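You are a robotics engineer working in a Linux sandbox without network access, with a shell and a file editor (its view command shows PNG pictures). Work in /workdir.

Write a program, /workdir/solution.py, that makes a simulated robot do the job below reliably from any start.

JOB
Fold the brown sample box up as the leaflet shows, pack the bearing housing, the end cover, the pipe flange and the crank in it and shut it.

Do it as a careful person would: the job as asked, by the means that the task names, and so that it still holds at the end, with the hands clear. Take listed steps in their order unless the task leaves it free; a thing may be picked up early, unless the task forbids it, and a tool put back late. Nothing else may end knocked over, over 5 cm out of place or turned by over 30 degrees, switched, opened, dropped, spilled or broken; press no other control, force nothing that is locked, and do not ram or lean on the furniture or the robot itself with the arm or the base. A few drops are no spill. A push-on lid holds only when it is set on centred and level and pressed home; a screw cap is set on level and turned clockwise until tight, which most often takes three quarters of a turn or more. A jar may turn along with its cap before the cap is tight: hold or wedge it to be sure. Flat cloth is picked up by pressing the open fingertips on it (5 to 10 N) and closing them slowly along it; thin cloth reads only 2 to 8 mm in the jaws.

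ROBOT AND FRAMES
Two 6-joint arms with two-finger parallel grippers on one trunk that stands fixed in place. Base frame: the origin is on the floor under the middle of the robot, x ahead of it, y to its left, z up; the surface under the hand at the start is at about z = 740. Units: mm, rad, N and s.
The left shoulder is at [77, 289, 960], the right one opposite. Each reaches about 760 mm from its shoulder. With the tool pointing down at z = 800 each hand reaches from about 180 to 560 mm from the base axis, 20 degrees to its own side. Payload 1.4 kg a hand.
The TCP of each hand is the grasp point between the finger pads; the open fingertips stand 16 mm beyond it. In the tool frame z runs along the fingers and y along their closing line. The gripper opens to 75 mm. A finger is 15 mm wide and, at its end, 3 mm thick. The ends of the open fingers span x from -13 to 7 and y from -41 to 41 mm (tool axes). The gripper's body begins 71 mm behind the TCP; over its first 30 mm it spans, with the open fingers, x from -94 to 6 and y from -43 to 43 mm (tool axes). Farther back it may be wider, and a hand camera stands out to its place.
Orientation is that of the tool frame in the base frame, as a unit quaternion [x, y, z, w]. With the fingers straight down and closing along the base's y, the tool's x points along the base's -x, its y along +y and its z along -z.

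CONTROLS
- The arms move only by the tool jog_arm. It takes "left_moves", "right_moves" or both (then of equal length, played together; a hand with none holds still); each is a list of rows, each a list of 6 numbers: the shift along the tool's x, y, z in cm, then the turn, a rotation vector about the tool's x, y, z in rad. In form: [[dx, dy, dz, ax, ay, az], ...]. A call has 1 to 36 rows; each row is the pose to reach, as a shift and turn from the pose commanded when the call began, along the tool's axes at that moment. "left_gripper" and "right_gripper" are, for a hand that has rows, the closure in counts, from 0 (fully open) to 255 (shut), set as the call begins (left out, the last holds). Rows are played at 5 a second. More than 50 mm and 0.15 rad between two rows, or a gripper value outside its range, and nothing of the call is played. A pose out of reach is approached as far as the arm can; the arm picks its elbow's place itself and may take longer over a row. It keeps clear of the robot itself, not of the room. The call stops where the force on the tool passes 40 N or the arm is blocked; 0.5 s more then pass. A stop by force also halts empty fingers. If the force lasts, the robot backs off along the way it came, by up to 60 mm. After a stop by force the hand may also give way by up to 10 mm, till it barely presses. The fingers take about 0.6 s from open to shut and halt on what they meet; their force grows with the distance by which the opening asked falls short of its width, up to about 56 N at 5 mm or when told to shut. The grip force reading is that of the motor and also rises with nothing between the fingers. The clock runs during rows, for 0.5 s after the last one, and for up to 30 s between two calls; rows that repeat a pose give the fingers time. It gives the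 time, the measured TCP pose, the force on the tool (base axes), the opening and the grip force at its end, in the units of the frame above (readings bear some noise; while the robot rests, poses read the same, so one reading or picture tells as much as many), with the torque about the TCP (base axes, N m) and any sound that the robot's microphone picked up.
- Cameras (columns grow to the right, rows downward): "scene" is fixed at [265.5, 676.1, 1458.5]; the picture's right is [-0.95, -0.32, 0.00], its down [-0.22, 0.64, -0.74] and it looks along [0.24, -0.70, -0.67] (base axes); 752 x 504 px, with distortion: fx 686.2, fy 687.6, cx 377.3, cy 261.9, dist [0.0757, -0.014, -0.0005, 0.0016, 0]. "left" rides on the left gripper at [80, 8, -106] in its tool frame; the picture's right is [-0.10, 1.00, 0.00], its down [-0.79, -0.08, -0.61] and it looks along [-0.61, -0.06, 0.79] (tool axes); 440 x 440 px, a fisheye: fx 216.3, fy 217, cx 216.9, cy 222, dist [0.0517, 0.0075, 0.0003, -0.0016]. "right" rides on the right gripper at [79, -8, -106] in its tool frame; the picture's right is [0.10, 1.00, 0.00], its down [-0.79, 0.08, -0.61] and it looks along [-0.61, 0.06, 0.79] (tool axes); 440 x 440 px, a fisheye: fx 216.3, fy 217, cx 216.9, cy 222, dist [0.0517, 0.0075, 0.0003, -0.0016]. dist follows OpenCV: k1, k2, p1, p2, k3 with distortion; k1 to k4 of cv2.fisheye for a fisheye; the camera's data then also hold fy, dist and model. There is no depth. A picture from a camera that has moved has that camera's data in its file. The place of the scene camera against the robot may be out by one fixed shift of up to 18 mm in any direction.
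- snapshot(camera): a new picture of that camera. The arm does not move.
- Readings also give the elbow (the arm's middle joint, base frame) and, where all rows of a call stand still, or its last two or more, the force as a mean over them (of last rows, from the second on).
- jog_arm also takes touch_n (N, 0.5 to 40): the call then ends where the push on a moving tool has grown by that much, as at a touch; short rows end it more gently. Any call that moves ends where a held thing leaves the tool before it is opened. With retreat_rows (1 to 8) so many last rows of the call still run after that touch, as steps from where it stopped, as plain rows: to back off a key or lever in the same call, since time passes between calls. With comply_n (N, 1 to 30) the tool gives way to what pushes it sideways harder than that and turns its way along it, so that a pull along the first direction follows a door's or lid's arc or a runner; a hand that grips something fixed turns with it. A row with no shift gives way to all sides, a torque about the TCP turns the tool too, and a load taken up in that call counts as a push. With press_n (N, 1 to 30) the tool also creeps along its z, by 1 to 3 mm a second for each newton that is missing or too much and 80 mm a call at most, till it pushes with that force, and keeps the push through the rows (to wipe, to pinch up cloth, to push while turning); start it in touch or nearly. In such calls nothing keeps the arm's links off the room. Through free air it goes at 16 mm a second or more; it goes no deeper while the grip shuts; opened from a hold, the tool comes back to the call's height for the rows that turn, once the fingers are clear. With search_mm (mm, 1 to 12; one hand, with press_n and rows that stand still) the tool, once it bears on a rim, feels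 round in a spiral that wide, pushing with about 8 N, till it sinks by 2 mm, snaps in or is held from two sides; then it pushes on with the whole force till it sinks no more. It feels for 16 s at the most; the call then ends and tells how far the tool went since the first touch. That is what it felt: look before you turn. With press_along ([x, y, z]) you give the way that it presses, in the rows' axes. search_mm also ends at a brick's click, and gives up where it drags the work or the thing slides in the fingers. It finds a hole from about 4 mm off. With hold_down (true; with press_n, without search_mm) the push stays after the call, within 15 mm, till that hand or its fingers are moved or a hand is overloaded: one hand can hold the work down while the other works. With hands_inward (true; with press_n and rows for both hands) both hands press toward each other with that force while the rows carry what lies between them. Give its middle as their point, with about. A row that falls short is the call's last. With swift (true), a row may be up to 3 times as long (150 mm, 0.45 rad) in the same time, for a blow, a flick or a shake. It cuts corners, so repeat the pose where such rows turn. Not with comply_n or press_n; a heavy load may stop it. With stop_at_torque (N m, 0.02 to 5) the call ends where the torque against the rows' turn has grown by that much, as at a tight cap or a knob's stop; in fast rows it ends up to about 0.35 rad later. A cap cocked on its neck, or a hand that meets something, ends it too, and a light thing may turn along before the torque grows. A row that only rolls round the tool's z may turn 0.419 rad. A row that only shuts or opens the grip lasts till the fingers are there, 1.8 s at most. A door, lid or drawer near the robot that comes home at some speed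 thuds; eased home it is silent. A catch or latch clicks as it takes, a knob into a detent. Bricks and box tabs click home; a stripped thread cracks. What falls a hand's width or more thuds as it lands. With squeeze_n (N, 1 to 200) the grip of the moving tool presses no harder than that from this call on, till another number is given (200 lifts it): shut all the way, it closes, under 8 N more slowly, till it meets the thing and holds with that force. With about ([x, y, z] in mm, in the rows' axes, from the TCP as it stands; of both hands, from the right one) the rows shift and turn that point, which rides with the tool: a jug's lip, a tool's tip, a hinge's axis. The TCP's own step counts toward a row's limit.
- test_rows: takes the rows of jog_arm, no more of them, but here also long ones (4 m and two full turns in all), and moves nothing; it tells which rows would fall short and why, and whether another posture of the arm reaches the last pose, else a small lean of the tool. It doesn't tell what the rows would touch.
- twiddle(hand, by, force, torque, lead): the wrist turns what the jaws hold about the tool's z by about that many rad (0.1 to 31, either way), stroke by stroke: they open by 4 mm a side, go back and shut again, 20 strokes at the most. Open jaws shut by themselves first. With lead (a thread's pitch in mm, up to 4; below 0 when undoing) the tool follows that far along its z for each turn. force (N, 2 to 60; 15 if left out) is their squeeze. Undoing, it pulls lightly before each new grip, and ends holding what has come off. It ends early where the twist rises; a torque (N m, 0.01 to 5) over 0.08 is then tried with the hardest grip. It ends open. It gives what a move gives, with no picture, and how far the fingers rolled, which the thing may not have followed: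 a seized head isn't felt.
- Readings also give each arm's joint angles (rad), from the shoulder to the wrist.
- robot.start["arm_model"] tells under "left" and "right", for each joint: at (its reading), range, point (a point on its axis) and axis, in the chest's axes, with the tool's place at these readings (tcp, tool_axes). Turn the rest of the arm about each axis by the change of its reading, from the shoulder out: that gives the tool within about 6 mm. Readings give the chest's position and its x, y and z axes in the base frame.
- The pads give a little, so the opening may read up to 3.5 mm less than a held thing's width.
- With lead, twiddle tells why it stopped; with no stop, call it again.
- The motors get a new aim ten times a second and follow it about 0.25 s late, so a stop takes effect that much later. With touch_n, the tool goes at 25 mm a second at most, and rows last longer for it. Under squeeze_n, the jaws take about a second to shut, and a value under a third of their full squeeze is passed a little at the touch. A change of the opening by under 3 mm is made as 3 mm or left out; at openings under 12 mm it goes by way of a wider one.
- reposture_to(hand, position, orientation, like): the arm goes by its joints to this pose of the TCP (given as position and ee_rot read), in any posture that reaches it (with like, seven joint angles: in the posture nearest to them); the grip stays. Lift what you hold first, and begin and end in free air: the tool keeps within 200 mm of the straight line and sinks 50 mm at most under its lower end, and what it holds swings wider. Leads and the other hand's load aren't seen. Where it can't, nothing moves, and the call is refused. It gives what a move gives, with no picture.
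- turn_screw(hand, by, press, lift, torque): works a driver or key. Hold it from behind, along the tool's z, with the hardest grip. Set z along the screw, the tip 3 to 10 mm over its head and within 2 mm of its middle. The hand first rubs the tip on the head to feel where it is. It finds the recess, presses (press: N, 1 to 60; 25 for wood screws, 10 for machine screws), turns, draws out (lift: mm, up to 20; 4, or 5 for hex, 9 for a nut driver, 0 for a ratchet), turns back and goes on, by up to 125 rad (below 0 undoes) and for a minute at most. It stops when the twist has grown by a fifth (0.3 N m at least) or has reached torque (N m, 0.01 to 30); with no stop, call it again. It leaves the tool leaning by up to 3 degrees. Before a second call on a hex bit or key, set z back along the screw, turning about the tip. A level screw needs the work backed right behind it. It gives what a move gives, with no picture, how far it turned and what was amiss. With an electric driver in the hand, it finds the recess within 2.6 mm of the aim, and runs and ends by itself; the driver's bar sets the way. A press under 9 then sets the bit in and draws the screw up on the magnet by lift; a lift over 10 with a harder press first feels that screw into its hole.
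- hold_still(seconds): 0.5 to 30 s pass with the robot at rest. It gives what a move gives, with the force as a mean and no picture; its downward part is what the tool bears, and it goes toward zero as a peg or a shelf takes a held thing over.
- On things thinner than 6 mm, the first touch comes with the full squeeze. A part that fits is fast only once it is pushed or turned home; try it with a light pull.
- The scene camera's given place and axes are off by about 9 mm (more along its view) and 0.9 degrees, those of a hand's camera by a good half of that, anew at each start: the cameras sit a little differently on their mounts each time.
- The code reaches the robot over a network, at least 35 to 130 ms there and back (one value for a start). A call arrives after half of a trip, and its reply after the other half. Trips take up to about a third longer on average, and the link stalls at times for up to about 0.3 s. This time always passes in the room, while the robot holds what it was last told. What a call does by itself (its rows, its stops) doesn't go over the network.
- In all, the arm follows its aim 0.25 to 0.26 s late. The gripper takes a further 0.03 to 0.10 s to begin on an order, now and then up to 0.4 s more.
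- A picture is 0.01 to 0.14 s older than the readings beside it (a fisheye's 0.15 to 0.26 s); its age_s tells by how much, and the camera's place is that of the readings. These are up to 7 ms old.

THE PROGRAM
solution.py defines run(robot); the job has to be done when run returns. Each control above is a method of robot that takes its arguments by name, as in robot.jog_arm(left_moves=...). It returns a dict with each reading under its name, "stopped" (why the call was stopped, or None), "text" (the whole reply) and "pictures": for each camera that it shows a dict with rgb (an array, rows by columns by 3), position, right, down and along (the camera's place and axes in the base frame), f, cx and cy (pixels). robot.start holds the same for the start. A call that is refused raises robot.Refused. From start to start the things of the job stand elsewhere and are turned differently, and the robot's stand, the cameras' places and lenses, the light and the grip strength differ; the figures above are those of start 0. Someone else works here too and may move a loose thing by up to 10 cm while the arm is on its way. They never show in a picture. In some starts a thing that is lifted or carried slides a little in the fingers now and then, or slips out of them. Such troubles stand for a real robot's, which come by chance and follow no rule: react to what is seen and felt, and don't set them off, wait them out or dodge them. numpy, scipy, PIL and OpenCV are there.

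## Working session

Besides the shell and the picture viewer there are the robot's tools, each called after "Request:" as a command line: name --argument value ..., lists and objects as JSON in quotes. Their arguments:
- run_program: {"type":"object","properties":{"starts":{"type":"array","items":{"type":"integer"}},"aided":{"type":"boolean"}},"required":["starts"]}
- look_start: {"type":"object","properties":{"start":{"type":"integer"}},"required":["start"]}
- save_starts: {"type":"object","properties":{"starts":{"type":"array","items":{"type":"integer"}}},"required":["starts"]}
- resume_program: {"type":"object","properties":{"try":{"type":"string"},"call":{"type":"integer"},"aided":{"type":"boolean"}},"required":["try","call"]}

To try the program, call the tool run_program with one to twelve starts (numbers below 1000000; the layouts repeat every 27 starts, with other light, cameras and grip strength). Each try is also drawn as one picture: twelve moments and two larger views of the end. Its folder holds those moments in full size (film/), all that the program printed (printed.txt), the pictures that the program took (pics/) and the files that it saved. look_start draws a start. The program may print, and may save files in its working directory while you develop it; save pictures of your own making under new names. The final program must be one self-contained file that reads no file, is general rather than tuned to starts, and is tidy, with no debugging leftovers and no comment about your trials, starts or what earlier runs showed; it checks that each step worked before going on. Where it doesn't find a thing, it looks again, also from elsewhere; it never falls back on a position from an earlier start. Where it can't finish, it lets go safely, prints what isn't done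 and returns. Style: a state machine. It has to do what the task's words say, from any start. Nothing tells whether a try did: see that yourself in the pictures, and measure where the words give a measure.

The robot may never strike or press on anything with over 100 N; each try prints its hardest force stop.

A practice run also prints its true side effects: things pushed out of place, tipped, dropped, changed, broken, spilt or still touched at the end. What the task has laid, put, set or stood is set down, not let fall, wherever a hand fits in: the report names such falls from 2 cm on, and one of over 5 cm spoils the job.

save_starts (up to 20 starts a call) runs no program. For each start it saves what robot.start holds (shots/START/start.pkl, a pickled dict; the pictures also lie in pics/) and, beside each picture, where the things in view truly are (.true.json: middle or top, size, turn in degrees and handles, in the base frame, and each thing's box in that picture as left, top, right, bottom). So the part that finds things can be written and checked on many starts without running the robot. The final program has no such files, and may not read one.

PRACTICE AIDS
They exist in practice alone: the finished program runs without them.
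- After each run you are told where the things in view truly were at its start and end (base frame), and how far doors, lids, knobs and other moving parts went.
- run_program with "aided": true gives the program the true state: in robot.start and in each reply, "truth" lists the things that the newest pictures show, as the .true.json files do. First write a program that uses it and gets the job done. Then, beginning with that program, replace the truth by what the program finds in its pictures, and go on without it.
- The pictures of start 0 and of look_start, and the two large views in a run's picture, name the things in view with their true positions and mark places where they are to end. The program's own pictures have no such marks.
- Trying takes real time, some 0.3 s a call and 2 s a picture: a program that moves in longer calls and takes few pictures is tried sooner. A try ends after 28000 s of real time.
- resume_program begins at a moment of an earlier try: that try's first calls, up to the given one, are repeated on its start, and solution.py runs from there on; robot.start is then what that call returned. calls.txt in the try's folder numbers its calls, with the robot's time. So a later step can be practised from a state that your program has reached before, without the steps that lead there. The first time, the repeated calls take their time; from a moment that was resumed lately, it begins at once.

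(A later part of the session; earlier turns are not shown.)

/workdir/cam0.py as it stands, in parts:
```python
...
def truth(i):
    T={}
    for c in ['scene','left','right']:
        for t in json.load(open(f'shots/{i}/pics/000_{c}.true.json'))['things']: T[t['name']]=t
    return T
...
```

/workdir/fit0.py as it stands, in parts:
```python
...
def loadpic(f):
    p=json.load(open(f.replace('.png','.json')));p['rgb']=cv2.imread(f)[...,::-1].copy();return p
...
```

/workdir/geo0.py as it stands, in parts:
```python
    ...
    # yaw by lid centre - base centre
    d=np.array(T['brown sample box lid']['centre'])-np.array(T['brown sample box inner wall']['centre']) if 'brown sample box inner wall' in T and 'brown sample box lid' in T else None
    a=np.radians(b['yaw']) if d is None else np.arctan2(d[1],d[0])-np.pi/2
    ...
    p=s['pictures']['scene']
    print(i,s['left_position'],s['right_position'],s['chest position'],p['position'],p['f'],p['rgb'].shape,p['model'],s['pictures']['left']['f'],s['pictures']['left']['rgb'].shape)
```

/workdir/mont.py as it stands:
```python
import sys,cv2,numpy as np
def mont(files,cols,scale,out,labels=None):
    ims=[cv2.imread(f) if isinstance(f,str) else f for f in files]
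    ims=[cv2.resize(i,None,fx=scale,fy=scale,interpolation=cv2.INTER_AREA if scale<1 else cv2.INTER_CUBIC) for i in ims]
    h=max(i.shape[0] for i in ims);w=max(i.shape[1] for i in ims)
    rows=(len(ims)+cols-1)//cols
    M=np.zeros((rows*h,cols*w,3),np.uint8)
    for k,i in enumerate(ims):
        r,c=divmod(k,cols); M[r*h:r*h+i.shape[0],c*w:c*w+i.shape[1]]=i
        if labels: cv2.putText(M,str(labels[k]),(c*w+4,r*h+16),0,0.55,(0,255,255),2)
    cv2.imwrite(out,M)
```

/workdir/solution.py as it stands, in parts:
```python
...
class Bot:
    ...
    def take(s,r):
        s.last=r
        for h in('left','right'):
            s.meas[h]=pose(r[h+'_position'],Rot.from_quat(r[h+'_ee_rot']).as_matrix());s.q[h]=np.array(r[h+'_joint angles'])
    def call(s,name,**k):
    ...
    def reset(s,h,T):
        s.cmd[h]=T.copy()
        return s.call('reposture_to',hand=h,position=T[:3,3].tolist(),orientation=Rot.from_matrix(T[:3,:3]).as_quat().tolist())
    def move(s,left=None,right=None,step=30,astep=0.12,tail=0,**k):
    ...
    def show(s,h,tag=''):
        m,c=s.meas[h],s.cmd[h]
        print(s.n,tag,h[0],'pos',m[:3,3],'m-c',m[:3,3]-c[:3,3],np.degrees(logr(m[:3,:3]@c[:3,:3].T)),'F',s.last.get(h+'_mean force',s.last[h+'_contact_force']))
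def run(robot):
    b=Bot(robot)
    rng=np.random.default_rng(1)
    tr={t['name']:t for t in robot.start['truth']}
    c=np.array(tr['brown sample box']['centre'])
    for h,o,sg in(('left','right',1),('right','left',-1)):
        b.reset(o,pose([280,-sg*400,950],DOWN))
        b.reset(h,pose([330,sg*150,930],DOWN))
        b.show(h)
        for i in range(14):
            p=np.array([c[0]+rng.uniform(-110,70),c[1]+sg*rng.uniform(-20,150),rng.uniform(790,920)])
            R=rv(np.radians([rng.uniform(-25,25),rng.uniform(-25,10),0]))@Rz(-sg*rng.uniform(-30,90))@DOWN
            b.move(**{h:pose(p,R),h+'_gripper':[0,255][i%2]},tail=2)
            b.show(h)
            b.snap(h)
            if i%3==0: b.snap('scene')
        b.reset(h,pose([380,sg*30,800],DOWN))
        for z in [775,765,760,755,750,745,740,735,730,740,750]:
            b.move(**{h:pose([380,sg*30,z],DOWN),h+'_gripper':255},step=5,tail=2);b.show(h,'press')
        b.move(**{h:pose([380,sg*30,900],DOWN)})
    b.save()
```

View /workdir/v/avg.png

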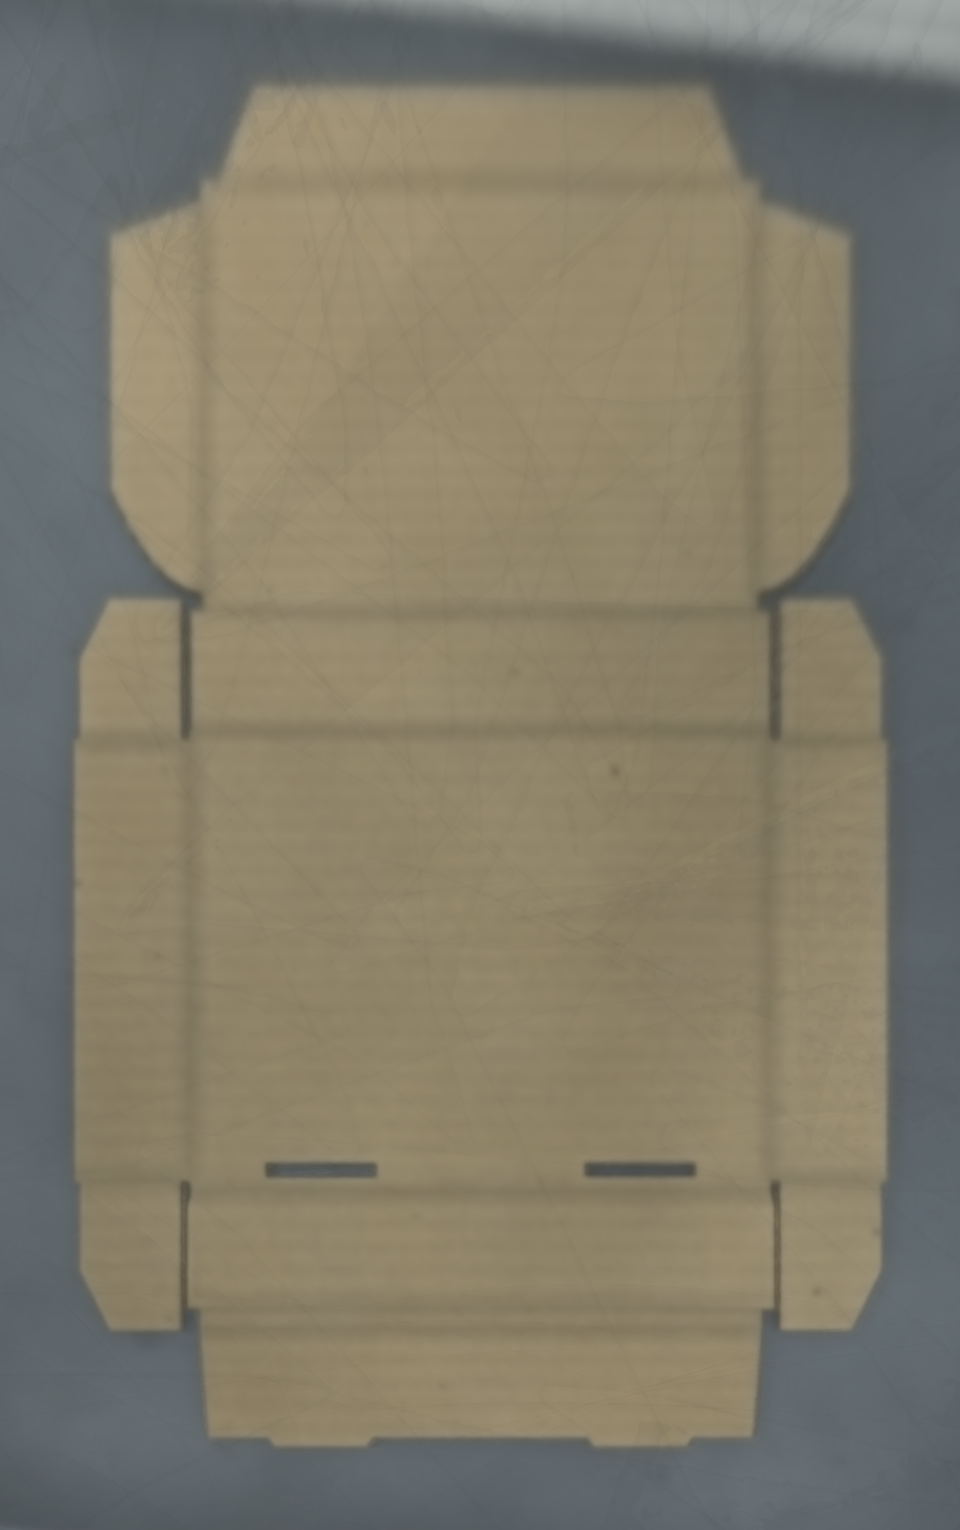

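```bash
cd /workdir; cat > kin0.py <<'E'
from fit0 import *
s0=pickle.load(open('shots/3/start.pkl','rb'))
J=[0,1,3,4,5,6]
def rv(v): return Rot.from_rotvec(v).as_matrix()
def fk(m,q,frames=False):
    R=np.eye(3);t=np.array([0,0,960.]);ax=[];pt=[]
    for k,j in enumerate(J):
        a=np.array(m['axis'][j]);a/=np.linalg.norm(a);p=np.array(m['point'][j])
        ax.append(R@a);pt.append(R@p+t)
        r=rv(a*(q[k]-m['at'][j]));t=t+R@(p-r@p);R=R@r
    T=np.eye(4);u,_,v=np.linalg.svd(np.array(m['tool_axes']).T);T[:3,:3]=R@u@v;T[:3,3]=R@m['tcp']+t
    return (T,np.array(ax),np.array(pt)) if frames else T
if __name__=='__main__':
  L=pickle.load(open('runs/004_start3/log.pkl','rb'));F=dict(pickle.load(open('v/fit.pkl','rb')))
  for h in('left','right'):
    m=s0['arm_model'][h];fs=[f for f in F if h in f][1:]
    es=[(i,e) for i,e in enumerate(L) if e['name']=='snapshot' and e['args']['camera']==h]
    D=[]
    for f,(i,e) in zip(fs,es):
        p=loadpic(f);q=e['q'][h][J];T=fk(m,q);M=e['meas'][h]
        C=np.eye(4);u,_,v=np.linalg.svd(np.array([p['right'],p['down'],p['along']]).T);C[:3,:3]=u@v;C[:3,3]=p['position']
        X=np.linalg.inv(M)@C
        Ct=np.eye(4);Ct[:3,:3]=F[f]['R'].T;Ct[:3,3]=F[f]['pos'];Tt=Ct@np.linalg.inv(X)
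        _,ax,pt=fk(m,q,True);Jm=np.r_[np.cross(ax,T[:3,3]-pt).T,ax.T]
        err=np.r_[Tt[:3,3]-M[:3,3],Rot.from_matrix(Tt[:3,:3]@M[:3,:3].T).as_rotvec()]
        dq=np.linalg.solve(Jm,err)
        com=T[:3,3]+T[:3,:3]@[-44,0,-100];g=np.einsum('ij,ij->i',np.cross(com-pt,[0,0,-1]),ax)
        print(h[0],'fk',T[:3,3]-M[:3,3],'tcp err',err[:3],'dq',np.degrees(dq),'mv',np.sign(q-L[i-2]['q'][h][J]).astype(int),'g',g.round(0)[1:])
    print(X.round(3))
E
python3 kin0.py
```

```text
l fk [ 0.3  0.3 -0.1] tcp err [13.5  6.9 -8. ] dq [-0.8  5.5 -6.2  3.6  1.7 -5.9] mv [ 1  1 -1 -1  1 -1] g [402. 219.  -7. -29.  -0.]
l fk [-0.3 -0.1 -0. ] tcp err [  6.1  -4.7 -14.8] dq [ 1.2  6.4 -9.   5.6  2.2 -4.2] mv [-1  1 -1  1 -1 -1] g [479. 276.  26.  24.   0.]
l fk [-0.2 -0.   0. ] tcp err [ 13.1   4.2 -12.6] dq [-0.4  5.8 -5.6  3.2  1.5 -5.8] mv [ 1 -1  1 -1  1  1] g [358. 255.  41. -11.   0.]
l fk [ 0.1 -0.1 -0.1] tcp err [  9.2   1.  -14.1] dq [-0.   4.3 -3.2  2.   1.5 -5.3] mv [ 1  1 -1  1 -1 -1] g [399. 277.  33.   1.  -0.]
l fk [0.1 0.2 0.3] tcp err [  6.4  -3.4 -15.4] dq [ 0.8  4.7 -4.1  2.6  1.8 -4.6] mv [-1  1  0 -1  1 -1] g [434. 290.  53.  -1.  -0.]
l fk [ 0.1  0.3 -0.3] tcp err [ -4.7  19.5 -31.5] dq [-0.3  5.9 -3.   5.2  1.3 -5.7] mv [ 1  1 -1  1  1  1] g [495. 257.   7. -13.  -0.]
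l fk [-0.1 -0.1  0.1] tcp err [ 10.6  -6.1 -11.2] dq [ 1.2  4.8 -4.3  1.9  2.2 -4.3] mv [-1 -1  1 -1 -1 -1] g [336. 262.  47.  18.   0.]
l fk [ 0.2 -0.3  0.4] tcp err [ 10.    1.6 -13.6] dq [ 0.   5.6 -6.4  3.9  1.5 -5.2] mv [ 1  1 -1  1  1  1] g [459. 275.  23.  -4.  -0.]
l fk [ 0.3 -0.1  0. ] tcp err [ 13.1   2.9 -11.6] dq [-0.7  5.  -3.1  0.9  1.5 -5.9] mv [ 1 -1  1 -1  1 -1] g [340. 240.  15. -25.  -0.]
l fk [-0.2 -0.1  0.3] tcp err [ 13.3   6.6 -12.8] dq [-0.7  6.6 -8.1  4.6  1.8 -5.9] mv [ 1  1 -1  1 -1  1] g [450. 236. -17. -13.  -0.]
l fk [0.2 0.1 0.2] tcp err [ 11.8   6.3 -12.9] dq [-0.6  6.7 -8.6  5.   1.7 -6. ] mv [-1 -1  1 -1 -1  1] g [450. 240. -12.  -8.  -0.]
l fk [ 0.   0.2 -0. ] tcp err [15.2  5.2 -8. ] dq [-1.1  5.3 -4.6  2.2  1.5 -6.6] mv [ 1 -1  1 -1  1 -1] g [362. 250.  17. -34.  -0.]
l fk [ 0.1 -0.1 -0.1] tcp err [  1.9  -7.2 -14.2] dq [ 1.5  3.9 -4.1  2.7  2.1 -3.7] mv [-1  1 -1  1 -1 -1] g [460. 283.  36.  25.   0.]
l fk [ 0.2 -0.1 -0.3] tcp err [  6.3  -3.7 -13.1] dq [ 1.4  6.9 -9.9  6.2  2.3 -4. ] mv [-1  1 -1  1  1  1] g [464. 263.  13.  17.   0.]
[[  -0.1   -0.8   -0.6   79.8]
 [   1.    -0.1   -0.1    6.7]
 [   0.    -0.6    0.8 -106.4]
 [   0.     0.     0.     1. ]]
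r fk [0.  0.1 0.5] tcp err [ 4.2  4.7 -4.2] dq [-0.3 -5.8 11.3 -9.  -0.6  2.4] mv [ 1  1 -1  1  1  1] g [471. 245.  -3. -19.  -0.]
r fk [ 0.3 -0.4  0. ] tcp err [ 1.3  2.  -9.6] dq [-0.3 -2.2  5.2 -5.8 -0.5  2.3] mv [ 1 -1  1 -1  1 -1] g [445. 233. -15. -28.  -0.]
r fk [ 0.1 -0.2  0.1] tcp err [ 1.   5.8 -3.4] dq [ 0.2 -1.1  2.4 -4.1 -0.5  2.7] mv [-1 -1  1 -1 -1 -1] g [299. 231.  18.  14.   0.]
r fk [ 0.4 -0.3 -0. ] tcp err [ 0.9  4.9 -4. ] dq [ 0.2 -2.3  4.5 -4.8 -0.2  2.7] mv [-1  1 -1  1  1  1] g [421. 256.   6.  -7.  -0.]
r fk [-0.1  0.2 -0.1] tcp err [-1.1  0.8 -8.6] dq [-0.3 -2.6  6.3 -5.9 -0.7  2.5] mv [ 1  1 -1  1  1 -1] g [479. 247.  -2. -26.  -0.]
r fk [ 0.1  0.4 -0.3] tcp err [-0.5  5.6 -6.7] dq [ 0.3 -1.8  4.5 -4.9 -0.3  2.8] mv [-1 -1  1 -1 -1  1] g [453. 247.  -2.  -1.  -0.]
r fk [ 0.2 -0.   0.2] tcp err [ 1.   5.  -4.3] dq [ 0.1 -1.6  3.  -4.  -0.6  2.5] mv [-1 -1  1 -1  1 -1] g [364. 254.  13.  -8.  -0.]
r fk [-0.1 -0.3 -0.2] tcp err [-0.7  5.  -6.9] dq [-0.1 -0.8  2.4 -3.9 -0.9  2.6] mv [ 1  1  1 -1  1  1] g [358. 230.   6. -16.  -0.]
r fk [-0.1 -0.3  0.5] tcp err [-2.2  4.1 -2.4] dq [ 0.2 -2.   3.7 -4.2 -0.6  2.8] mv [-1  1 -1  1 -1 -1] g [402. 267.  20.  16.  -0.]
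r fk [ 0.3 -0.1  0.4] tcp err [ 3.2  1.6 -2. ] dq [-0.4 -1.2  3.  -4.6 -0.6  2.2] mv [ 1 -1  1 -1  1  1] g [377. 246.  38.  -6.   0.]
r fk [-0.2  0.1  0.3] tcp err [ 2.7  3.6 -1.6] dq [ 0.  -1.2  2.5 -4.1 -0.4  2.5] mv [-1 -1  1  1 -1 -1] g [337. 232.  23.  16.   0.]
r fk [-0.5  0.  -0. ] tcp err [-0.5  4.   0.4] dq [ 0.1 -1.1  2.3 -3.6 -0.3  2.7] mv [ 1  1 -1 -1  1 -1] g [412. 282.  63.   8.  -0.]
r fk [-0.2 -0.3  0.2] tcp err [-2.2  5.1 -1.9] dq [ 0.5 -0.6  1.9 -3.5 -0.2  3. ] mv [ 1 -1  1 -1  0 -1] g [303. 249.  50.   9.  -0.]
r fk [ 0.  -0.4  0.1] tcp err [-2.9  4.4 -5.9] dq [ 0.3 -1.1  2.8 -3.9 -0.8  2.8] mv [-1  1 -1  1  1 -1] g [363. 240.  10. -12.  -0.]
[[   0.1   -0.8   -0.6   79.2]
 [   1.     0.1    0.1   -6.8]
 [   0.    -0.6    0.8 -105.8]
 [   0.     0.     0.     1. ]]
```

```bash
cd /workdir; cat > kin1.py <<'E'
from kin0 import *
L=pickle.load(open('runs/004_start3/log.pkl','rb'));F=dict(pickle.load(open('v/fit.pkl','rb')))
def se3(x):
    T=np.eye(4);T[:3,:3]=rv(np.radians(x[3:]));T[:3,3]=x[:3];return T
for h in('left','right'):
    m=s0['arm_model'][h];fs=[f for f in F if h in f][1:]
    es=[(i,e) for i,e in enumerate(L) if e['name']=='snapshot' and e['args']['camera']==h]
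    D=[]
    for f,(i,e) in zip(fs,es):
        if '017' in f: continue
        p=loadpic(f);q=e['q'][h][J];M=e['meas'][h]
        C=np.eye(4);u,_,v=np.linalg.svd(np.array([p['right'],p['down'],p['along']]).T);C[:3,:3]=u@v;C[:3,3]=p['position']
        X=np.linalg.inv(M)@C
        Ct=np.eye(4);Ct[:3,:3]=F[f]['R'].T;Ct[:3,3]=F[f]['pos'];Tt=Ct@np.linalg.inv(X)
        T,ax,pt=fk(m,q,True)
        com=T[:3,3]+T[:3,:3]@[-40,0,-120];g=np.einsum('ij,ij->i',np.cross(com-pt,[0,0,-1]),ax)
        D.append((q,Tt,g,np.sign(q-L[i-2]['q'][h][J]),M@np.linalg.inv(T)))
    for name,use in[('off+mount',[]),('+sag',['sag']),('+mv',['mv']),('+gs',['gs']),('all',['sag','mv','gs'])]:
        def res(x,pr=False):
            out=[]
            for q,Tt,g,mv,E in D:
                dq=x[:6].copy()
                if 'sag' in use: dq+=x[12:18]*g/300
                if 'mv' in use: dq+=x[18:24]*mv
                if 'gs' in use: dq+=x[24:30]*np.tanh(g/5)
                T=se3(np.r_[x[30:32],0,0,0,x[32]])@E@fk(m,q+np.radians(dq))@se3(x[6:12])
                out.append(np.r_[T[:3,3]-Tt[:3,3],100*Rot.from_matrix(T[:3,:3]@Tt[:3,:3].T).as_rotvec()])
            out=np.array(out)
            if pr: return out
            return np.r_[out.ravel(),x[:6]/4,x[6:9]/5,x[9:12]/0.7,x[12:30]/2,x[30:32]/0.7,x[32]/0.5]
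        x=least_squares(res,np.zeros(33)).x;r=res(x,True)
        np.set_printoptions(precision=2)
        print(h,name,'rms',r.std(0),'\n   off',x[:6],'mount',x[6:12],*[(k,x[a:a+6]) for k,a in(('sag',12),('mv',18),('gs',24)) if k in use],x[30:])
E
python3 kin1.py
```

```text
left off+mount rms [1.29 1.03 0.98 0.35 0.35 0.14] 
   off [-1.77  0.76 -0.72  2.98  1.48 -4.86] mount [-5.85 -3.78 12.48 -0.34  0.22  0.21] [ 0.65 -0.51 -2.01]
left +sag rms [1.24 0.93 0.91 0.33 0.38 0.15] 
   off [-1.85  0.13 -0.99  2.86  1.2  -4.95] mount [-5.56 -3.43 12.94 -0.57  0.36  0.2 ] ('sag', array([ 0.  ,  0.35,  0.44,  1.28, -0.42, -0.02])) [ 0.64 -0.56 -2.03]
left +mv rms [1.1  0.77 0.94 0.41 0.3  0.28] 
   off [-1.68  1.17 -1.    2.86  1.41 -4.98] mount [-6.   -3.83 10.66 -0.42  0.18  0.21] ('mv', array([-0.19, -0.02, -0.02,  0.04, -0.14,  0.02])) [ 0.58 -0.46 -1.8 ]
left +gs rms [1.23 0.91 0.91 0.46 0.41 0.15] 
   off [-1.7   0.79 -0.82  2.95  1.19 -4.93] mount [-5.51 -3.17 12.13 -0.57  0.29  0.2 ] ('gs', array([ 0.  ,  0.2 , -0.2 ,  0.2 , -0.17, -0.06])) [ 0.63 -0.4  -1.89]
left all rms [1.   0.64 0.87 0.47 0.42 0.21] 
   off [-1.57  1.03 -1.49  2.82  1.14 -4.99] mount [-5.62 -3.21 11.1  -0.62  0.33  0.2 ] ('sag', array([ 0.  , -0.02,  0.72, -0.64,  0.04, -0.01])) ('mv', array([-0.16, -0.08, -0.12, -0.1 , -0.21, -0.04])) ('gs', array([-0.  ,  0.26, -0.37,  0.22, -0.14, -0.57])) [ 0.58 -0.23 -1.66]
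right off+mount rms [0.94 1.2  1.11 0.53 0.42 0.24] 
   off [ 0.62 -0.55  0.81 -2.41 -0.71  2.12] mount [-1.28  1.46  4.62  0.   -0.37  0.04] [-0.4  -0.03 -1.1 ]
right +sag rms [0.86 1.14 1.07 0.5  0.46 0.23] 
   off [ 0.56 -2.    1.56 -2.47 -0.54  2.26] mount [-1.26  1.33  5.81 -0.11 -0.29  0.05] ('sag', array([ 0.  ,  0.76, -0.4 ,  0.55,  0.71,  0.07])) [-0.33 -0.01 -0.9 ]
right +mv rms [0.74 0.64 0.96 0.47 0.39 0.21] 
   off [ 0.83 -0.27  0.55 -2.45 -0.54  2.15] mount [-1.36  1.48  3.81 -0.11 -0.37  0.04] ('mv', array([-0.21, -0.05, -0.  , -0.01, -0.14, -0.02])) [-0.42 -0.3  -1.27]
right +gs rms [0.95 1.16 1.13 0.55 0.43 0.14] 
   off [ 0.56 -0.48  0.74 -2.42 -0.7   2.09] mount [-1.35  1.54  4.54 -0.01 -0.4   0.04] ('gs', array([-0.  , -0.12,  0.19, -0.06,  0.02,  0.69])) [-0.39  0.06 -1.03]
right all rms [0.67 0.53 0.94 0.48 0.45 0.2 ] 
   off [ 0.69 -1.3   0.57 -2.46 -0.43  2.23] mount [-1.42  1.51  4.98 -0.18 -0.34  0.05] ('sag', array([0.  , 0.68, 0.36, 0.39, 0.04, 0.01])) ('mv', array([-0.19, -0.05,  0.04,  0.01, -0.16, -0.01])) ('gs', array([ 0.  , -0.33,  0.14, -0.03,  0.02,  0.5 ])) [-0.34 -0.22 -1.03]
```

```bash
cd /workdir; cat > kin2.py <<'E'
from kin0 import *
L=pickle.load(open('runs/004_start3/log.pkl','rb'));F=dict(pickle.load(open('v/fit.pkl','rb')))
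def se3(x):
    T=np.eye(4);T[:3,:3]=rv(np.radians(x[3:]));T[:3,3]=x[:3];return T
cal={}
for h in('left','right'):
    m=s0['arm_model'][h];fs=[f for f in F if h in f][1:]
    es=[(i,e) for i,e in enumerate(L) if e['name']=='snapshot' and e['args']['camera']==h]
    D=[]
    for f,(i,e) in zip(fs,es):
        if '017' in f: continue
        p=loadpic(f);q=e['q'][h][J];M=e['meas'][h]
        C=np.eye(4);u,_,v=np.linalg.svd(np.array([p['right'],p['down'],p['along']]).T);C[:3,:3]=u@v;C[:3,3]=p['position']
        X=np.linalg.inv(M)@C
        Ct=np.eye(4);Ct[:3,:3]=F[f]['R'].T;Ct[:3,3]=F[f]['pos'];Tt=Ct@np.linalg.inv(X)
        T,ax,pt=fk(m,q,True)
        com=T[:3,3]+T[:3,:3]@[-40,0,-120];g=np.einsum('ij,ij->i',np.cross(com-pt,[0,0,-1]),ax)
        D.append((q,Tt,g,np.sign(q-L[i-2]['q'][h][J]),M@np.linalg.inv(T)))
    et=[e for e in L if e['n']==(40 if h=='left' else 88)][0]
    for name,use in[('no base',['mv']),('base',['mv','base']),('base+touch',['mv','base','touch'])]:
        def res(x,pr=False):
            out=[];B=se3(np.r_[x[12:15]*('base' in use),0,0,0])
            for q,Tt,g,mv,E in D:
                dq=x[:6]+x[15:21]*mv
                T=B@E@fk(m,q+np.radians(dq))@se3(x[6:12])
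                out.append(np.r_[T[:3,3]-Tt[:3,3],100*Rot.from_matrix(T[:3,:3]@Tt[:3,:3].T).as_rotvec()])
            out=np.array(out)
            tz=(B@fk(m,et['q'][h][J]+np.radians(x[:6]))@[0,0,16,1])[2]-742.8
            if pr: return out,tz
            return np.r_[out.ravel(),x[:6]/4,x[6:9]/5,x[9:12]/0.7,x[12:15]/10,x[15:21]/0.3,tz*2*('touch' in use)]
        x=least_squares(res,np.zeros(21)).x;r,tz=res(x,True)
        np.set_printoptions(precision=2)
        print(h,name,'rms',r.std(0),'touch',round(tz,1),'\n   off',x[:6],'mount',x[6:12],'base',x[12:15],'mv',x[15:])
    cal[h]=dict(off=x[:6].round(2).tolist(),mount=x[6:12].round(2).tolist(),base=x[12:15].round(2).tolist())
print(cal)
E
python3 kin2.py
python3 -c "
from cam0 import *
from mont import *
mont([cv2.imread(f'shots/{i}/pics/000_left.png')[170:440,60:400] for i in range(0,12)],4,1.3,'v/a.png')
for i in range(8):
  s=pickle.load(open(f'shots/{i}/start.pkl','rb'))
  for h in ['left','right']:
    R=Rot.from_quat(s[h+'_ee_rot']).as_matrix();p=s['pictures'][h]
    print(i,h,(R.T@(p['position']-s[h+'_position'])).round(1),(R.T@p['along']).round(3),p['cx'],p['cy'],p['dist'])
"
```

```text
left no base rms [1.6  1.69 1.4  0.82 0.64 0.61] touch -3.0 
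   off [-0.37  2.29 -3.3   3.34  1.87 -5.44] mount [-7.   -5.05 12.5   0.14  0.53  0.24] base [ 0. -0.  0.] mv [-0.32  0.04  0.18 -0.01 -0.31  0.05]
left base rms [1.05 0.66 0.97 0.38 0.29 0.19] touch -2.0 
   off [ 0.04  0.89 -0.36  2.67  1.33 -5.05] mount [-5.77 -3.7  10.79 -0.5   0.06  0.21] base [11.51 -4.39  0.87] mv [-0.16 -0.02 -0.04  0.08 -0.1   0.  ]
left base+touch rms [1.11 0.59 0.95 0.39 0.28 0.15] touch -0.2 
   off [-0.06  0.82 -0.21  2.56  1.34 -5.16] mount [-5.66 -4.02 12.42 -0.48  0.07  0.21] base [11.23 -5.07  2.65] mv [-0.12  0.   -0.02  0.1  -0.12 -0.  ]
right no base rms [0.97 1.13 1.42 0.94 0.53 0.31] touch 1.3 
   off [-0.27 -0.86  1.69 -2.26 -0.97  2.34] mount [-0.88  1.08  2.96  0.25 -0.95  0.06] base [-0. -0.  0.] mv [-0.14 -0.08 -0.07  0.07 -0.15  0.02]
right base rms [0.78 0.55 0.94 0.42 0.38 0.21] touch 1.5 
   off [-0.35 -0.08  0.53 -2.72 -0.44  2.22] mount [-1.35  1.46  4.85 -0.17 -0.28  0.05] base [-7.91 -2.38  2.16] mv [-0.21 -0.06 -0.01 -0.02 -0.14 -0.02]
right base+touch rms [0.77 0.68 0.92 0.42 0.37 0.22] touch 0.2 
   off [-0.39 -0.01  0.4  -2.62 -0.45  2.18] mount [-1.41  1.44  3.64 -0.18 -0.31  0.05] base [-8.04 -2.2   0.85] mv [-0.22 -0.05  0.   -0.01 -0.1  -0.02]
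{'left': {'off': [-0.06, 0.82, -0.21, 2.56, 1.34, -5.16], 'mount': [-5.66, -4.02, 12.42, -0.48, 0.07, 0.21], 'base': [11.23, -5.07, 2.65]}, 'right': {'off': [-0.39, -0.01, 0.4, -2.62, -0.45, 2.18], 'mount': [-1.41, 1.44, 3.64, -0.18, -0.31, 0.05], 'base': [-8.04, -2.2, 0.85]}}
0 left [  79.2    7.4 -106.6] [-0.608 -0.061  0.792] 216.9 222.0 [ 0.0517  0.0075  0.0003 -0.0016]
0 right [  79.9   -8.4 -105.4] [-0.608  0.059  0.791] 216.9 222.0 [ 0.0517  0.0075  0.0003 -0.0016]
1 left [  80.7    7.  -106.5] [-0.61  -0.059  0.79 ] 216.9 222.0 [ 0.0517  0.0075  0.0003 -0.0016]
1 right [  80.    -7.2 -105.4] [-0.608  0.06   0.792] 216.9 222.0 [ 0.0517  0.0075  0.0003 -0.0016]
2 left [  78.8    8.6 -106.5] [-0.61  -0.06   0.791] 216.9 222.0 [ 0.0517  0.0075  0.0003 -0.0016]
2 right [  78.4   -8.6 -105.8] [-0.608  0.061  0.791] 216.9 222.0 [ 0.0517  0.0075  0.0003 -0.0016]
3 left [  80.1    7.1 -106.6] [-0.609 -0.062  0.791] 216.9 222.0 [ 0.0517  0.0075  0.0003 -0.0016]
3 right [  80.1   -7.2 -105.3] [-0.61   0.058  0.79 ] 216.9 222.0 [ 0.0517  0.0075  0.0003 -0.0016]
4 left [  79.9    7.4 -106.5] [-0.609 -0.06   0.791] 216.9 222.0 [ 0.0517  0.0075  0.0003 -0.0016]
4 right [  80.1   -7.4 -105.3] [-0.61   0.059  0.79 ] 216.9 222.0 [ 0.0517  0.0075  0.0003 -0.0016]
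5 left [  78.7    8.3 -106.7] [-0.608 -0.061  0.792] 216.9 222.0 [ 0.0517  0.0075  0.0003 -0.0016]
5 right [  79.    -8.4 -105.4] [-0.609  0.058  0.791] 216.9 222.0 [ 0.0517  0.0075  0.0003 -0.0016]
6 left [  79.5    8.6 -106.6] [-0.609 -0.058  0.791] 216.9 222.0 [ 0.0517  0.0075  0.0003 -0.0016]
6 right [  78.7   -7.6 -105.3] [-0.61  0.06  0.79] 216.9 222.0 [ 0.0517  0.0075  0.0003 -0.0016]
7 left [  79.2    7.3 -106.1] [-0.61  -0.059  0.79 ] 216.9 222.0 [ 0.0517  0.0075  0.0003 -0.0016]
7 right [  80.4   -8.5 -105.5] [-0.61   0.061  0.79 ] 216.9 222.0 [ 0.0517  0.0075  0.0003 -0.0016]
```

View /workdir/v/a.png

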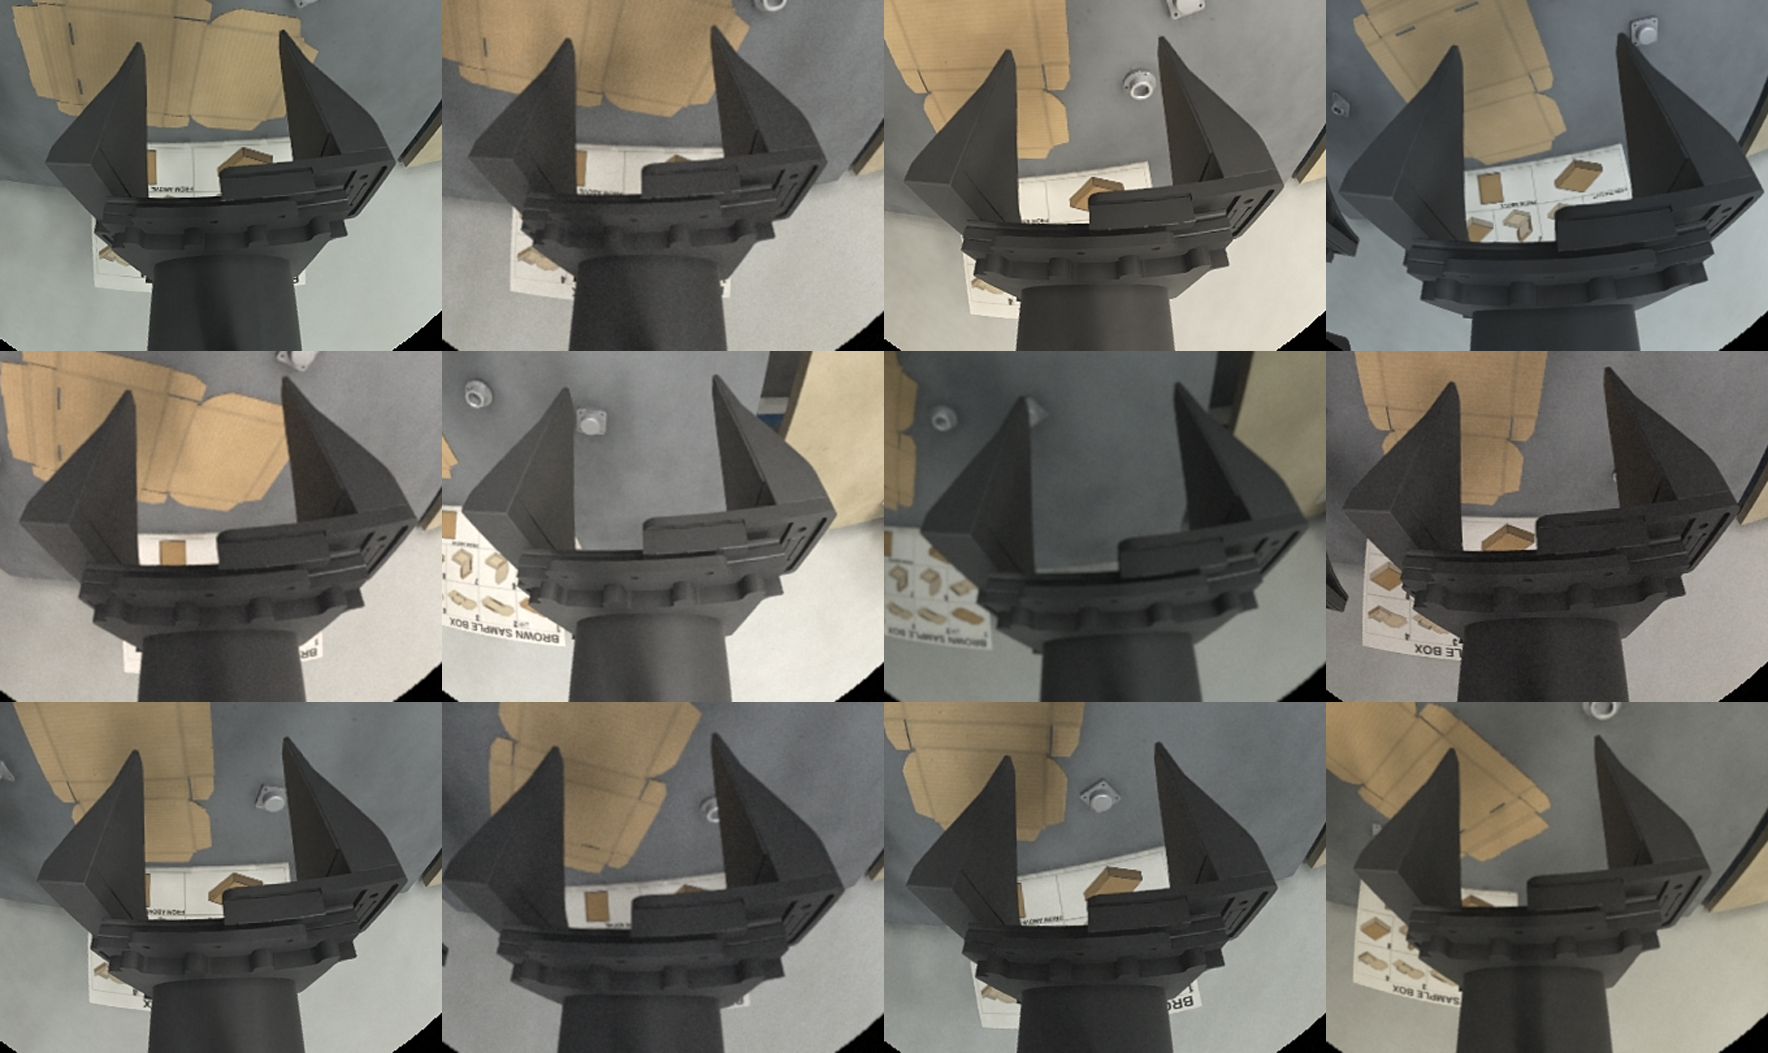

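```bash
cd /workdir
cat > src/a_core.py <<'E'
"""Folds the brown sample box as its leaflet shows, packs four parts in it and shuts it.

Lengths are in mm; angles are in degrees unless they belong to a joint. Poses are 4x4 matrices.
"""
import cv2
import numpy as np
from scipy import ndimage, optimize
from scipy.spatial.transform import Rotation

SIDES = ("left", "right")


class Trouble(Exception):
    """A step did not work out."""


# ---------------------------------------------------------------- geometry

def vec(*values):
    return np.array(values, float)


def unit(v):
    v = np.asarray(v, float)
    return v / np.linalg.norm(v, axis=-1, keepdims=True)


def sind(a):
    return np.sin(np.radians(a))


def cosd(a):
    return np.cos(np.radians(a))


def wrap(a, period=360.0):
    return (a + period / 2) % period - period / 2


def exp_rot(v):
    return cv2.Rodrigues(np.asarray(v, float))[0]


def log_rot(r):
    w = vec(r[2, 1] - r[1, 2], r[0, 2] - r[2, 0], r[1, 0] - r[0, 1]) / 2
    s, c = np.linalg.norm(w), (np.trace(r) - 1) / 2
    if c < -0.99:
        return Rotation.from_matrix(r).as_rotvec()
    return w * (np.arctan2(s, c) / s if s > 1e-9 else 1.0)


def turn(axis, degrees):
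    return exp_rot(unit(axis) * np.radians(degrees))


def rot_x(a):
    return turn((1, 0, 0), a)


def rot_y(a):
    return turn((0, 1, 0), a)


def rot_z(a):
    return turn((0, 0, 1), a)


def pose(position=(0, 0, 0), rotation=None):
    t = np.eye(4)
    t[:3, 3] = position
    if rotation is not None:
        t[:3, :3] = rotation
    return t


def nudge(x):
    """The pose of a shift (mm) and a rotation vector (degrees)."""
    return pose(x[:3], exp_rot(np.radians(x[3:6])))


def inverse(t):
    return pose(-t[:3, :3].T @ t[:3, 3], t[:3, :3].T)


def apply(t, points):
    return np.asarray(points, float) @ t[:3, :3].T + t[:3, 3]


def shifted(t, shift):
    return pose(t[:3, 3] + shift, t[:3, :3])


def orthonormal(r):
    u, _, v = np.linalg.svd(r)
    return u @ v


def blend(a, b, s):
    r = a[:3, :3] @ exp_rot(s * log_rot(a[:3, :3].T @ b[:3, :3]))
    return pose(a[:3, 3] + s * (b[:3, 3] - a[:3, 3]), r)


def gap(a, b):
    """Distance (mm) and angle (degrees) between two poses."""
    return (np.linalg.norm(a[:3, 3] - b[:3, 3]),
            np.degrees(np.linalg.norm(log_rot(a[:3, :3].T @ b[:3, :3]))))


def heading(v):
    return np.degrees(np.arctan2(v[1], v[0]))


def pointing_down(facing):
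    """Tool axes with the fingers down and the camera's side toward the given heading."""
    return rot_z(facing) @ np.diag([1.0, -1.0, -1.0])


# ---------------------------------------------------------------- arms

class Chain:
    """The nominal kinematics of one arm."""

    def __init__(self, model, chest):
        used = [i for i, axis in enumerate(model["axis"]) if np.any(axis)]
        self.used = used
        self.at = np.array(model["at"])[used]
        self.low, self.high = np.array(model["range"])[used].T
        self.axes = unit(np.array(model["axis"])[used])
        self.points = np.array(model["point"])[used] + chest
        self.tool = pose(np.add(model["tcp"], chest), orthonormal(np.transpose(model["tool_axes"])))
        self.shoulder = self.points[0]

    def frames(self, q):
        """The tool's pose with each joint's axis and a point on it."""
        r, t = np.eye(3), np.zeros(3)
        axes, points = np.empty((6, 3)), np.empty((6, 3))
        for i in range(6):
            axes[i], points[i] = r @ self.axes[i], r @ self.points[i] + t
            r = r @ exp_rot(self.axes[i] * (q[i] - self.at[i]))
            t = points[i] - r @ self.points[i]
        return pose(t, r) @ self.tool, axes, points

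    def forward(self, q):
        return self.frames(q)[0]

    def jacobian(self, q):
        tool, axes, points = self.frames(q)
        return tool, np.vstack([np.cross(axes, tool[:3, 3] - points).T, axes.T])

    def solve(self, target, seed):
        """Joint angles for a pose, near the seed and regardless of limits; None if too far."""
        q = np.array(seed, float)
        for _ in range(40):
            tool, jac = self.jacobian(q)
            error = np.r_[target[:3, 3] - tool[:3, 3], 200 * log_rot(target[:3, :3] @ tool[:3, :3].T)]
            if np.abs(error).max() < 0.02:
                return q
            jac[3:] *= 200
            step = np.linalg.solve(jac.T @ jac + 4 * np.eye(6), jac.T @ error)
            q += step * min(1.0, 0.5 / np.abs(step).max())
        return None

    def margin(self, q):
        return -1.0 if q is None else float(np.minimum(q - self.low, self.high - q).min())


class Hand:
    """One arm: its readings, what it was last told, and how far its readings are off."""

    def __init__(self, name, start):
        self.name = name
        self.sign = 1 if name == "left" else -1
        self.chain = Chain(start["arm_model"][name], np.array(start["chest position"]))
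        self.offsets = np.zeros(6)
        self.shift = np.zeros(3)
        self.mount = np.eye(4)
        self.closure = 0
        self.q = None
        self.travel = np.zeros(6)
        self.read(start)
        self.sent, self.sent_q = self.reading.copy(), self.q.copy()

    def read(self, reply):
        name = self.name
        self.reading = pose(reply[name + "_position"], Rotation.from_quat(reply[name + "_ee_rot"]).as_matrix())
        q = np.array(reply[name + "_joint angles"])[self.chain.used]
        if self.q is not None:
            self.travel = np.clip(self.travel + (q - self.q) / 0.004, -1, 1)
        self.q = q
        self.width = reply[name + "_gripper_width"]
        self.force = np.array(reply.get(name + "_mean force", reply[name + "_contact_force"]))

    def true_pose(self, q):
        return shifted(self.chain.forward(q + self.offsets), self.shift)

    @property
    def pose(self):
        """Where the tool is."""
        return self.true_pose(self.q)

    @property
    def aim(self):
        """Where the tool would be if nothing held it back."""
        return self.true_pose(self.sent_q)

    def joints_for(self, target, seed=None):
        seed = self.sent_q if seed is None else seed
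        q = self.chain.solve(shifted(target, -self.shift), seed + self.offsets)
        return None if q is None else q - self.offsets


class Rig:
    """Moves the hands through true poses."""

    def __init__(self, robot):
        self.robot = robot
        self.hands = {name: Hand(name, robot.start) for name in SIDES}
        self.left, self.right = self.hands["left"], self.hands["right"]

    def call(self, control, **arguments):
        reply = getattr(self.robot, control)(**arguments)
        if "clock" in reply:
            for hand in self.hands.values():
                hand.read(reply)
        return reply

    def other(self, hand):
        return self.right if hand is self.left else self.left

    def reposture(self, hand, target):
        q = hand.joints_for(target)
        hand.sent, hand.sent_q = hand.chain.forward(q), q
        self.call("reposture_to", hand=hand.name, position=hand.sent[:3, 3].tolist(),
                  orientation=Rotation.from_matrix(hand.sent[:3, :3]).as_quat().tolist())

    def move(self, paths, step=30.0, turn_step=7.0, rest=0, grip=None, **options):
        """Plays the hands' lists of poses together; step is the longest way of one row."""
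        paths = {h: [h.aim] + ([p] if isinstance(p, np.ndarray) else list(p)) for h, p in paths.items()}
        count = max(map(len, paths.values()))
        paths = {h: p + p[-1:] * (count - len(p)) for h, p in paths.items()}
        rows = {h: [] for h in paths}
        for i in range(1, count):
            spans = np.array([gap(p[i - 1], p[i]) for p in paths.values()]) / (step, turn_step)
            parts = max(1, int(np.ceil(spans.max() - 1e-3)))
            for hand, path in paths.items():
                for k in range(1, parts + 1):
                    target = blend(path[i - 1], path[i], k / parts)
                    q = hand.joints_for(target, rows[hand][-1] if rows[hand] else None)
                    if hand.chain.margin(q) < 0.005:
                        raise Trouble(f"the {hand.name} hand can't reach {target[:3, 3].round()} {q}")
                    rows[hand].append(q)
        rows = {h: r + r[-1:] * rest for h, r in rows.items()}
        for hand, closure in (grip or {}).items():
            hand.closure = int(np.clip(round(closure), 0, 255))
        for first in range(0, max(map(len, rows.values())), 36):
            self.play({h: r[first:first + 36] for h, r in rows.items()}, options)

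    def play(self, rows, options):
        arguments = dict(options)
        for hand, joints in rows.items():
            poses = [hand.chain.forward(q) for q in joints]
            steps = [inverse(hand.sent) @ p for p in poses]
            arguments[hand.name + "_moves"] = [np.r_[s[:3, 3] / 10, log_rot(s[:3, :3])].tolist() for s in steps]
            arguments[hand.name + "_gripper"] = hand.closure
            hand.sent, hand.sent_q = poses[-1], joints[-1]
        reply = self.call("jog_arm", **arguments)
        short = [key for key in reply if "out of reach" in key]
        if reply["stopped"] or short:
            for hand in rows:
                hand.sent, hand.sent_q = hand.reading.copy(), hand.q.copy()
            raise Trouble(reply["stopped"] or reply[short[0]])
E
cat > src/x_dev.py <<'E'

import pickle, traceback
np.set_printoptions(precision=1,suppress=True,linewidth=220)
LOG=[];OUT=open('dbg.txt','w')
def P(*a): print(*a,file=OUT);OUT.flush()
_call=Rig.call
def call(self,control,**k):
    r=_call(self,control,**k)
    self.truth=getattr(self,'truth',{})
    if 'truth' in r: self.fresh={t['name'].replace('brown sample box','').strip() or 'box':t for t in r['truth']};self.truth.update(self.fresh)
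    self.last=r if 'clock' in r else getattr(self,'last',None)
    LOG.append(dict(name=control,args=k,r={a:b for a,b in r.items() if a!='pictures'},q={h.name:h.q.copy() for h in self.hands.values()},sent={h.name:h.sent_q.copy() for h in self.hands.values()},travel={h.name:h.travel.copy() for h in self.hands.values()}))
    return r
Rig.call=call
CAL={'left': {'off': [-0.06, 0.82, -0.21, 2.56, 1.34, -5.16], 'mount': [-5.66, -4.02, 12.42, -0.48, 0.07, 0.21], 'base': [11.23, -5.07, 2.65]}, 'right': {'off': [-0.39, -0.01, 0.4, -2.62, -0.45, 2.18], 'mount': [-1.41, 1.44, 3.64, -0.18, -0.31, 0.05], 'base': [-8.04, -2.2, 0.85]}}
SHORT={'left side':'LS','right side':'RS','left front ear':'LF','right front ear':'RF','left back ear':'LB','right back ear':'RB','front wall':'F','wall top':'T','inner wall':'I','back wall':'B','lid':'L','left lid wing':'LW','right lid wing':'RW','lid flap':'FL'}
def setup(robot):
    g=Rig(robot);g.truth={}
    for h in g.hands.values():
        h.offsets=np.radians(CAL[h.name]['off']);h.shift=np.array(CAL[h.name]['base'])
    return g
def tbox(g):
    b=g.truth['box'];return pose([b['centre'][0],b['centre'][1],740],rot_z(b['yaw']))
def show(g,B,h,tag='',names=None):
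    Bi=inverse(B);b=g.truth['box']
    a=' '.join(f"{SHORT[n]}={t['now']:.0f}" for n,t in g.fresh.items() if n in SHORT and (abs(t['now'])>0.5))
    tip=lambda T:apply(Bi@T,[0,0,16])
    P(len(LOG),tag,h.name[0],'aim',tip(h.aim),'tip',tip(h.pose),'w',h.width,'F',(Bi[:3,:3]@h.force).round(0),'|',a,'| box',apply(Bi,b['centre']),b['yaw'],b['tilt'] or '',{k:v for k,v in g.last.items() if 'sound' in k or 'heard' in k} or '')
def tip(B,p,R): return B@pose(np.array(p,float)-R@[0,0,16],R)
def snap(g,c='scene'): return g.call('snapshot',camera=c)
def run(robot):
    try: experiment(robot)
    except Exception: P(traceback.format_exc())
    pickle.dump(LOG,open('log.pkl','wb'))
E
cat > src/e1.py <<'E'
def experiment(robot):
    g=setup(robot);L,R=g.left,g.right
    B=pose([411.3,-25.2,740],rot_z(-82.5))
    D=pointing_down(-90)
    g.reposture(L,tip(B,[-200,0,150],D));g.reposture(R,tip(B,[60,0,120],D))
    snap(g)
    g.move({R:tip(B,[60,0,20],D),L:tip(B,[-150,0,30],D)},grip={L:255,R:255})
    g.move({R:tip(B,[60,0,-28],D)},step=10);show(g,B,R,'hold')
    g.move({L:tip(B,[-146,0,-7],D)},step=10);show(g,B,L,'down')
    for x in (-140,-135,-130,-125,-120):
        g.move({L:tip(B,[x,0,-5],D)},step=5);show(g,B,L,'push')
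    snap(g,'left');snap(g)
    for x,z in ((-120,0),(-120,4),(-120,8),(-119,12),(-117,16),(-114,20),(-110,25),(-105,30),(-100,34)):
        g.move({L:tip(B,[x,0,z],D)},step=5);show(g,B,L,'lift')
    snap(g,'left');snap(g)
    g.move({L:tip(B,[-160,0,40],D)},step=15);show(g,B,L,'away')
    snap(g,'left');snap(g)
E
cat > mk.sh <<'E'
#!/bin/bash
cd /workdir/src; cat "$@" > ../solution.py; python3 -m py_compile ../solution.py
E
chmod +x mk.sh; ./mk.sh a_core.py x_dev.py e1.py
cat > last.sh <<'E'
#!/bin/bash
d=$(ls -d /workdir/runs/* | sort | tail -1); echo $d; cat $d/dbg.txt
E
chmod +x last.sh
```

```text
(no output)
```

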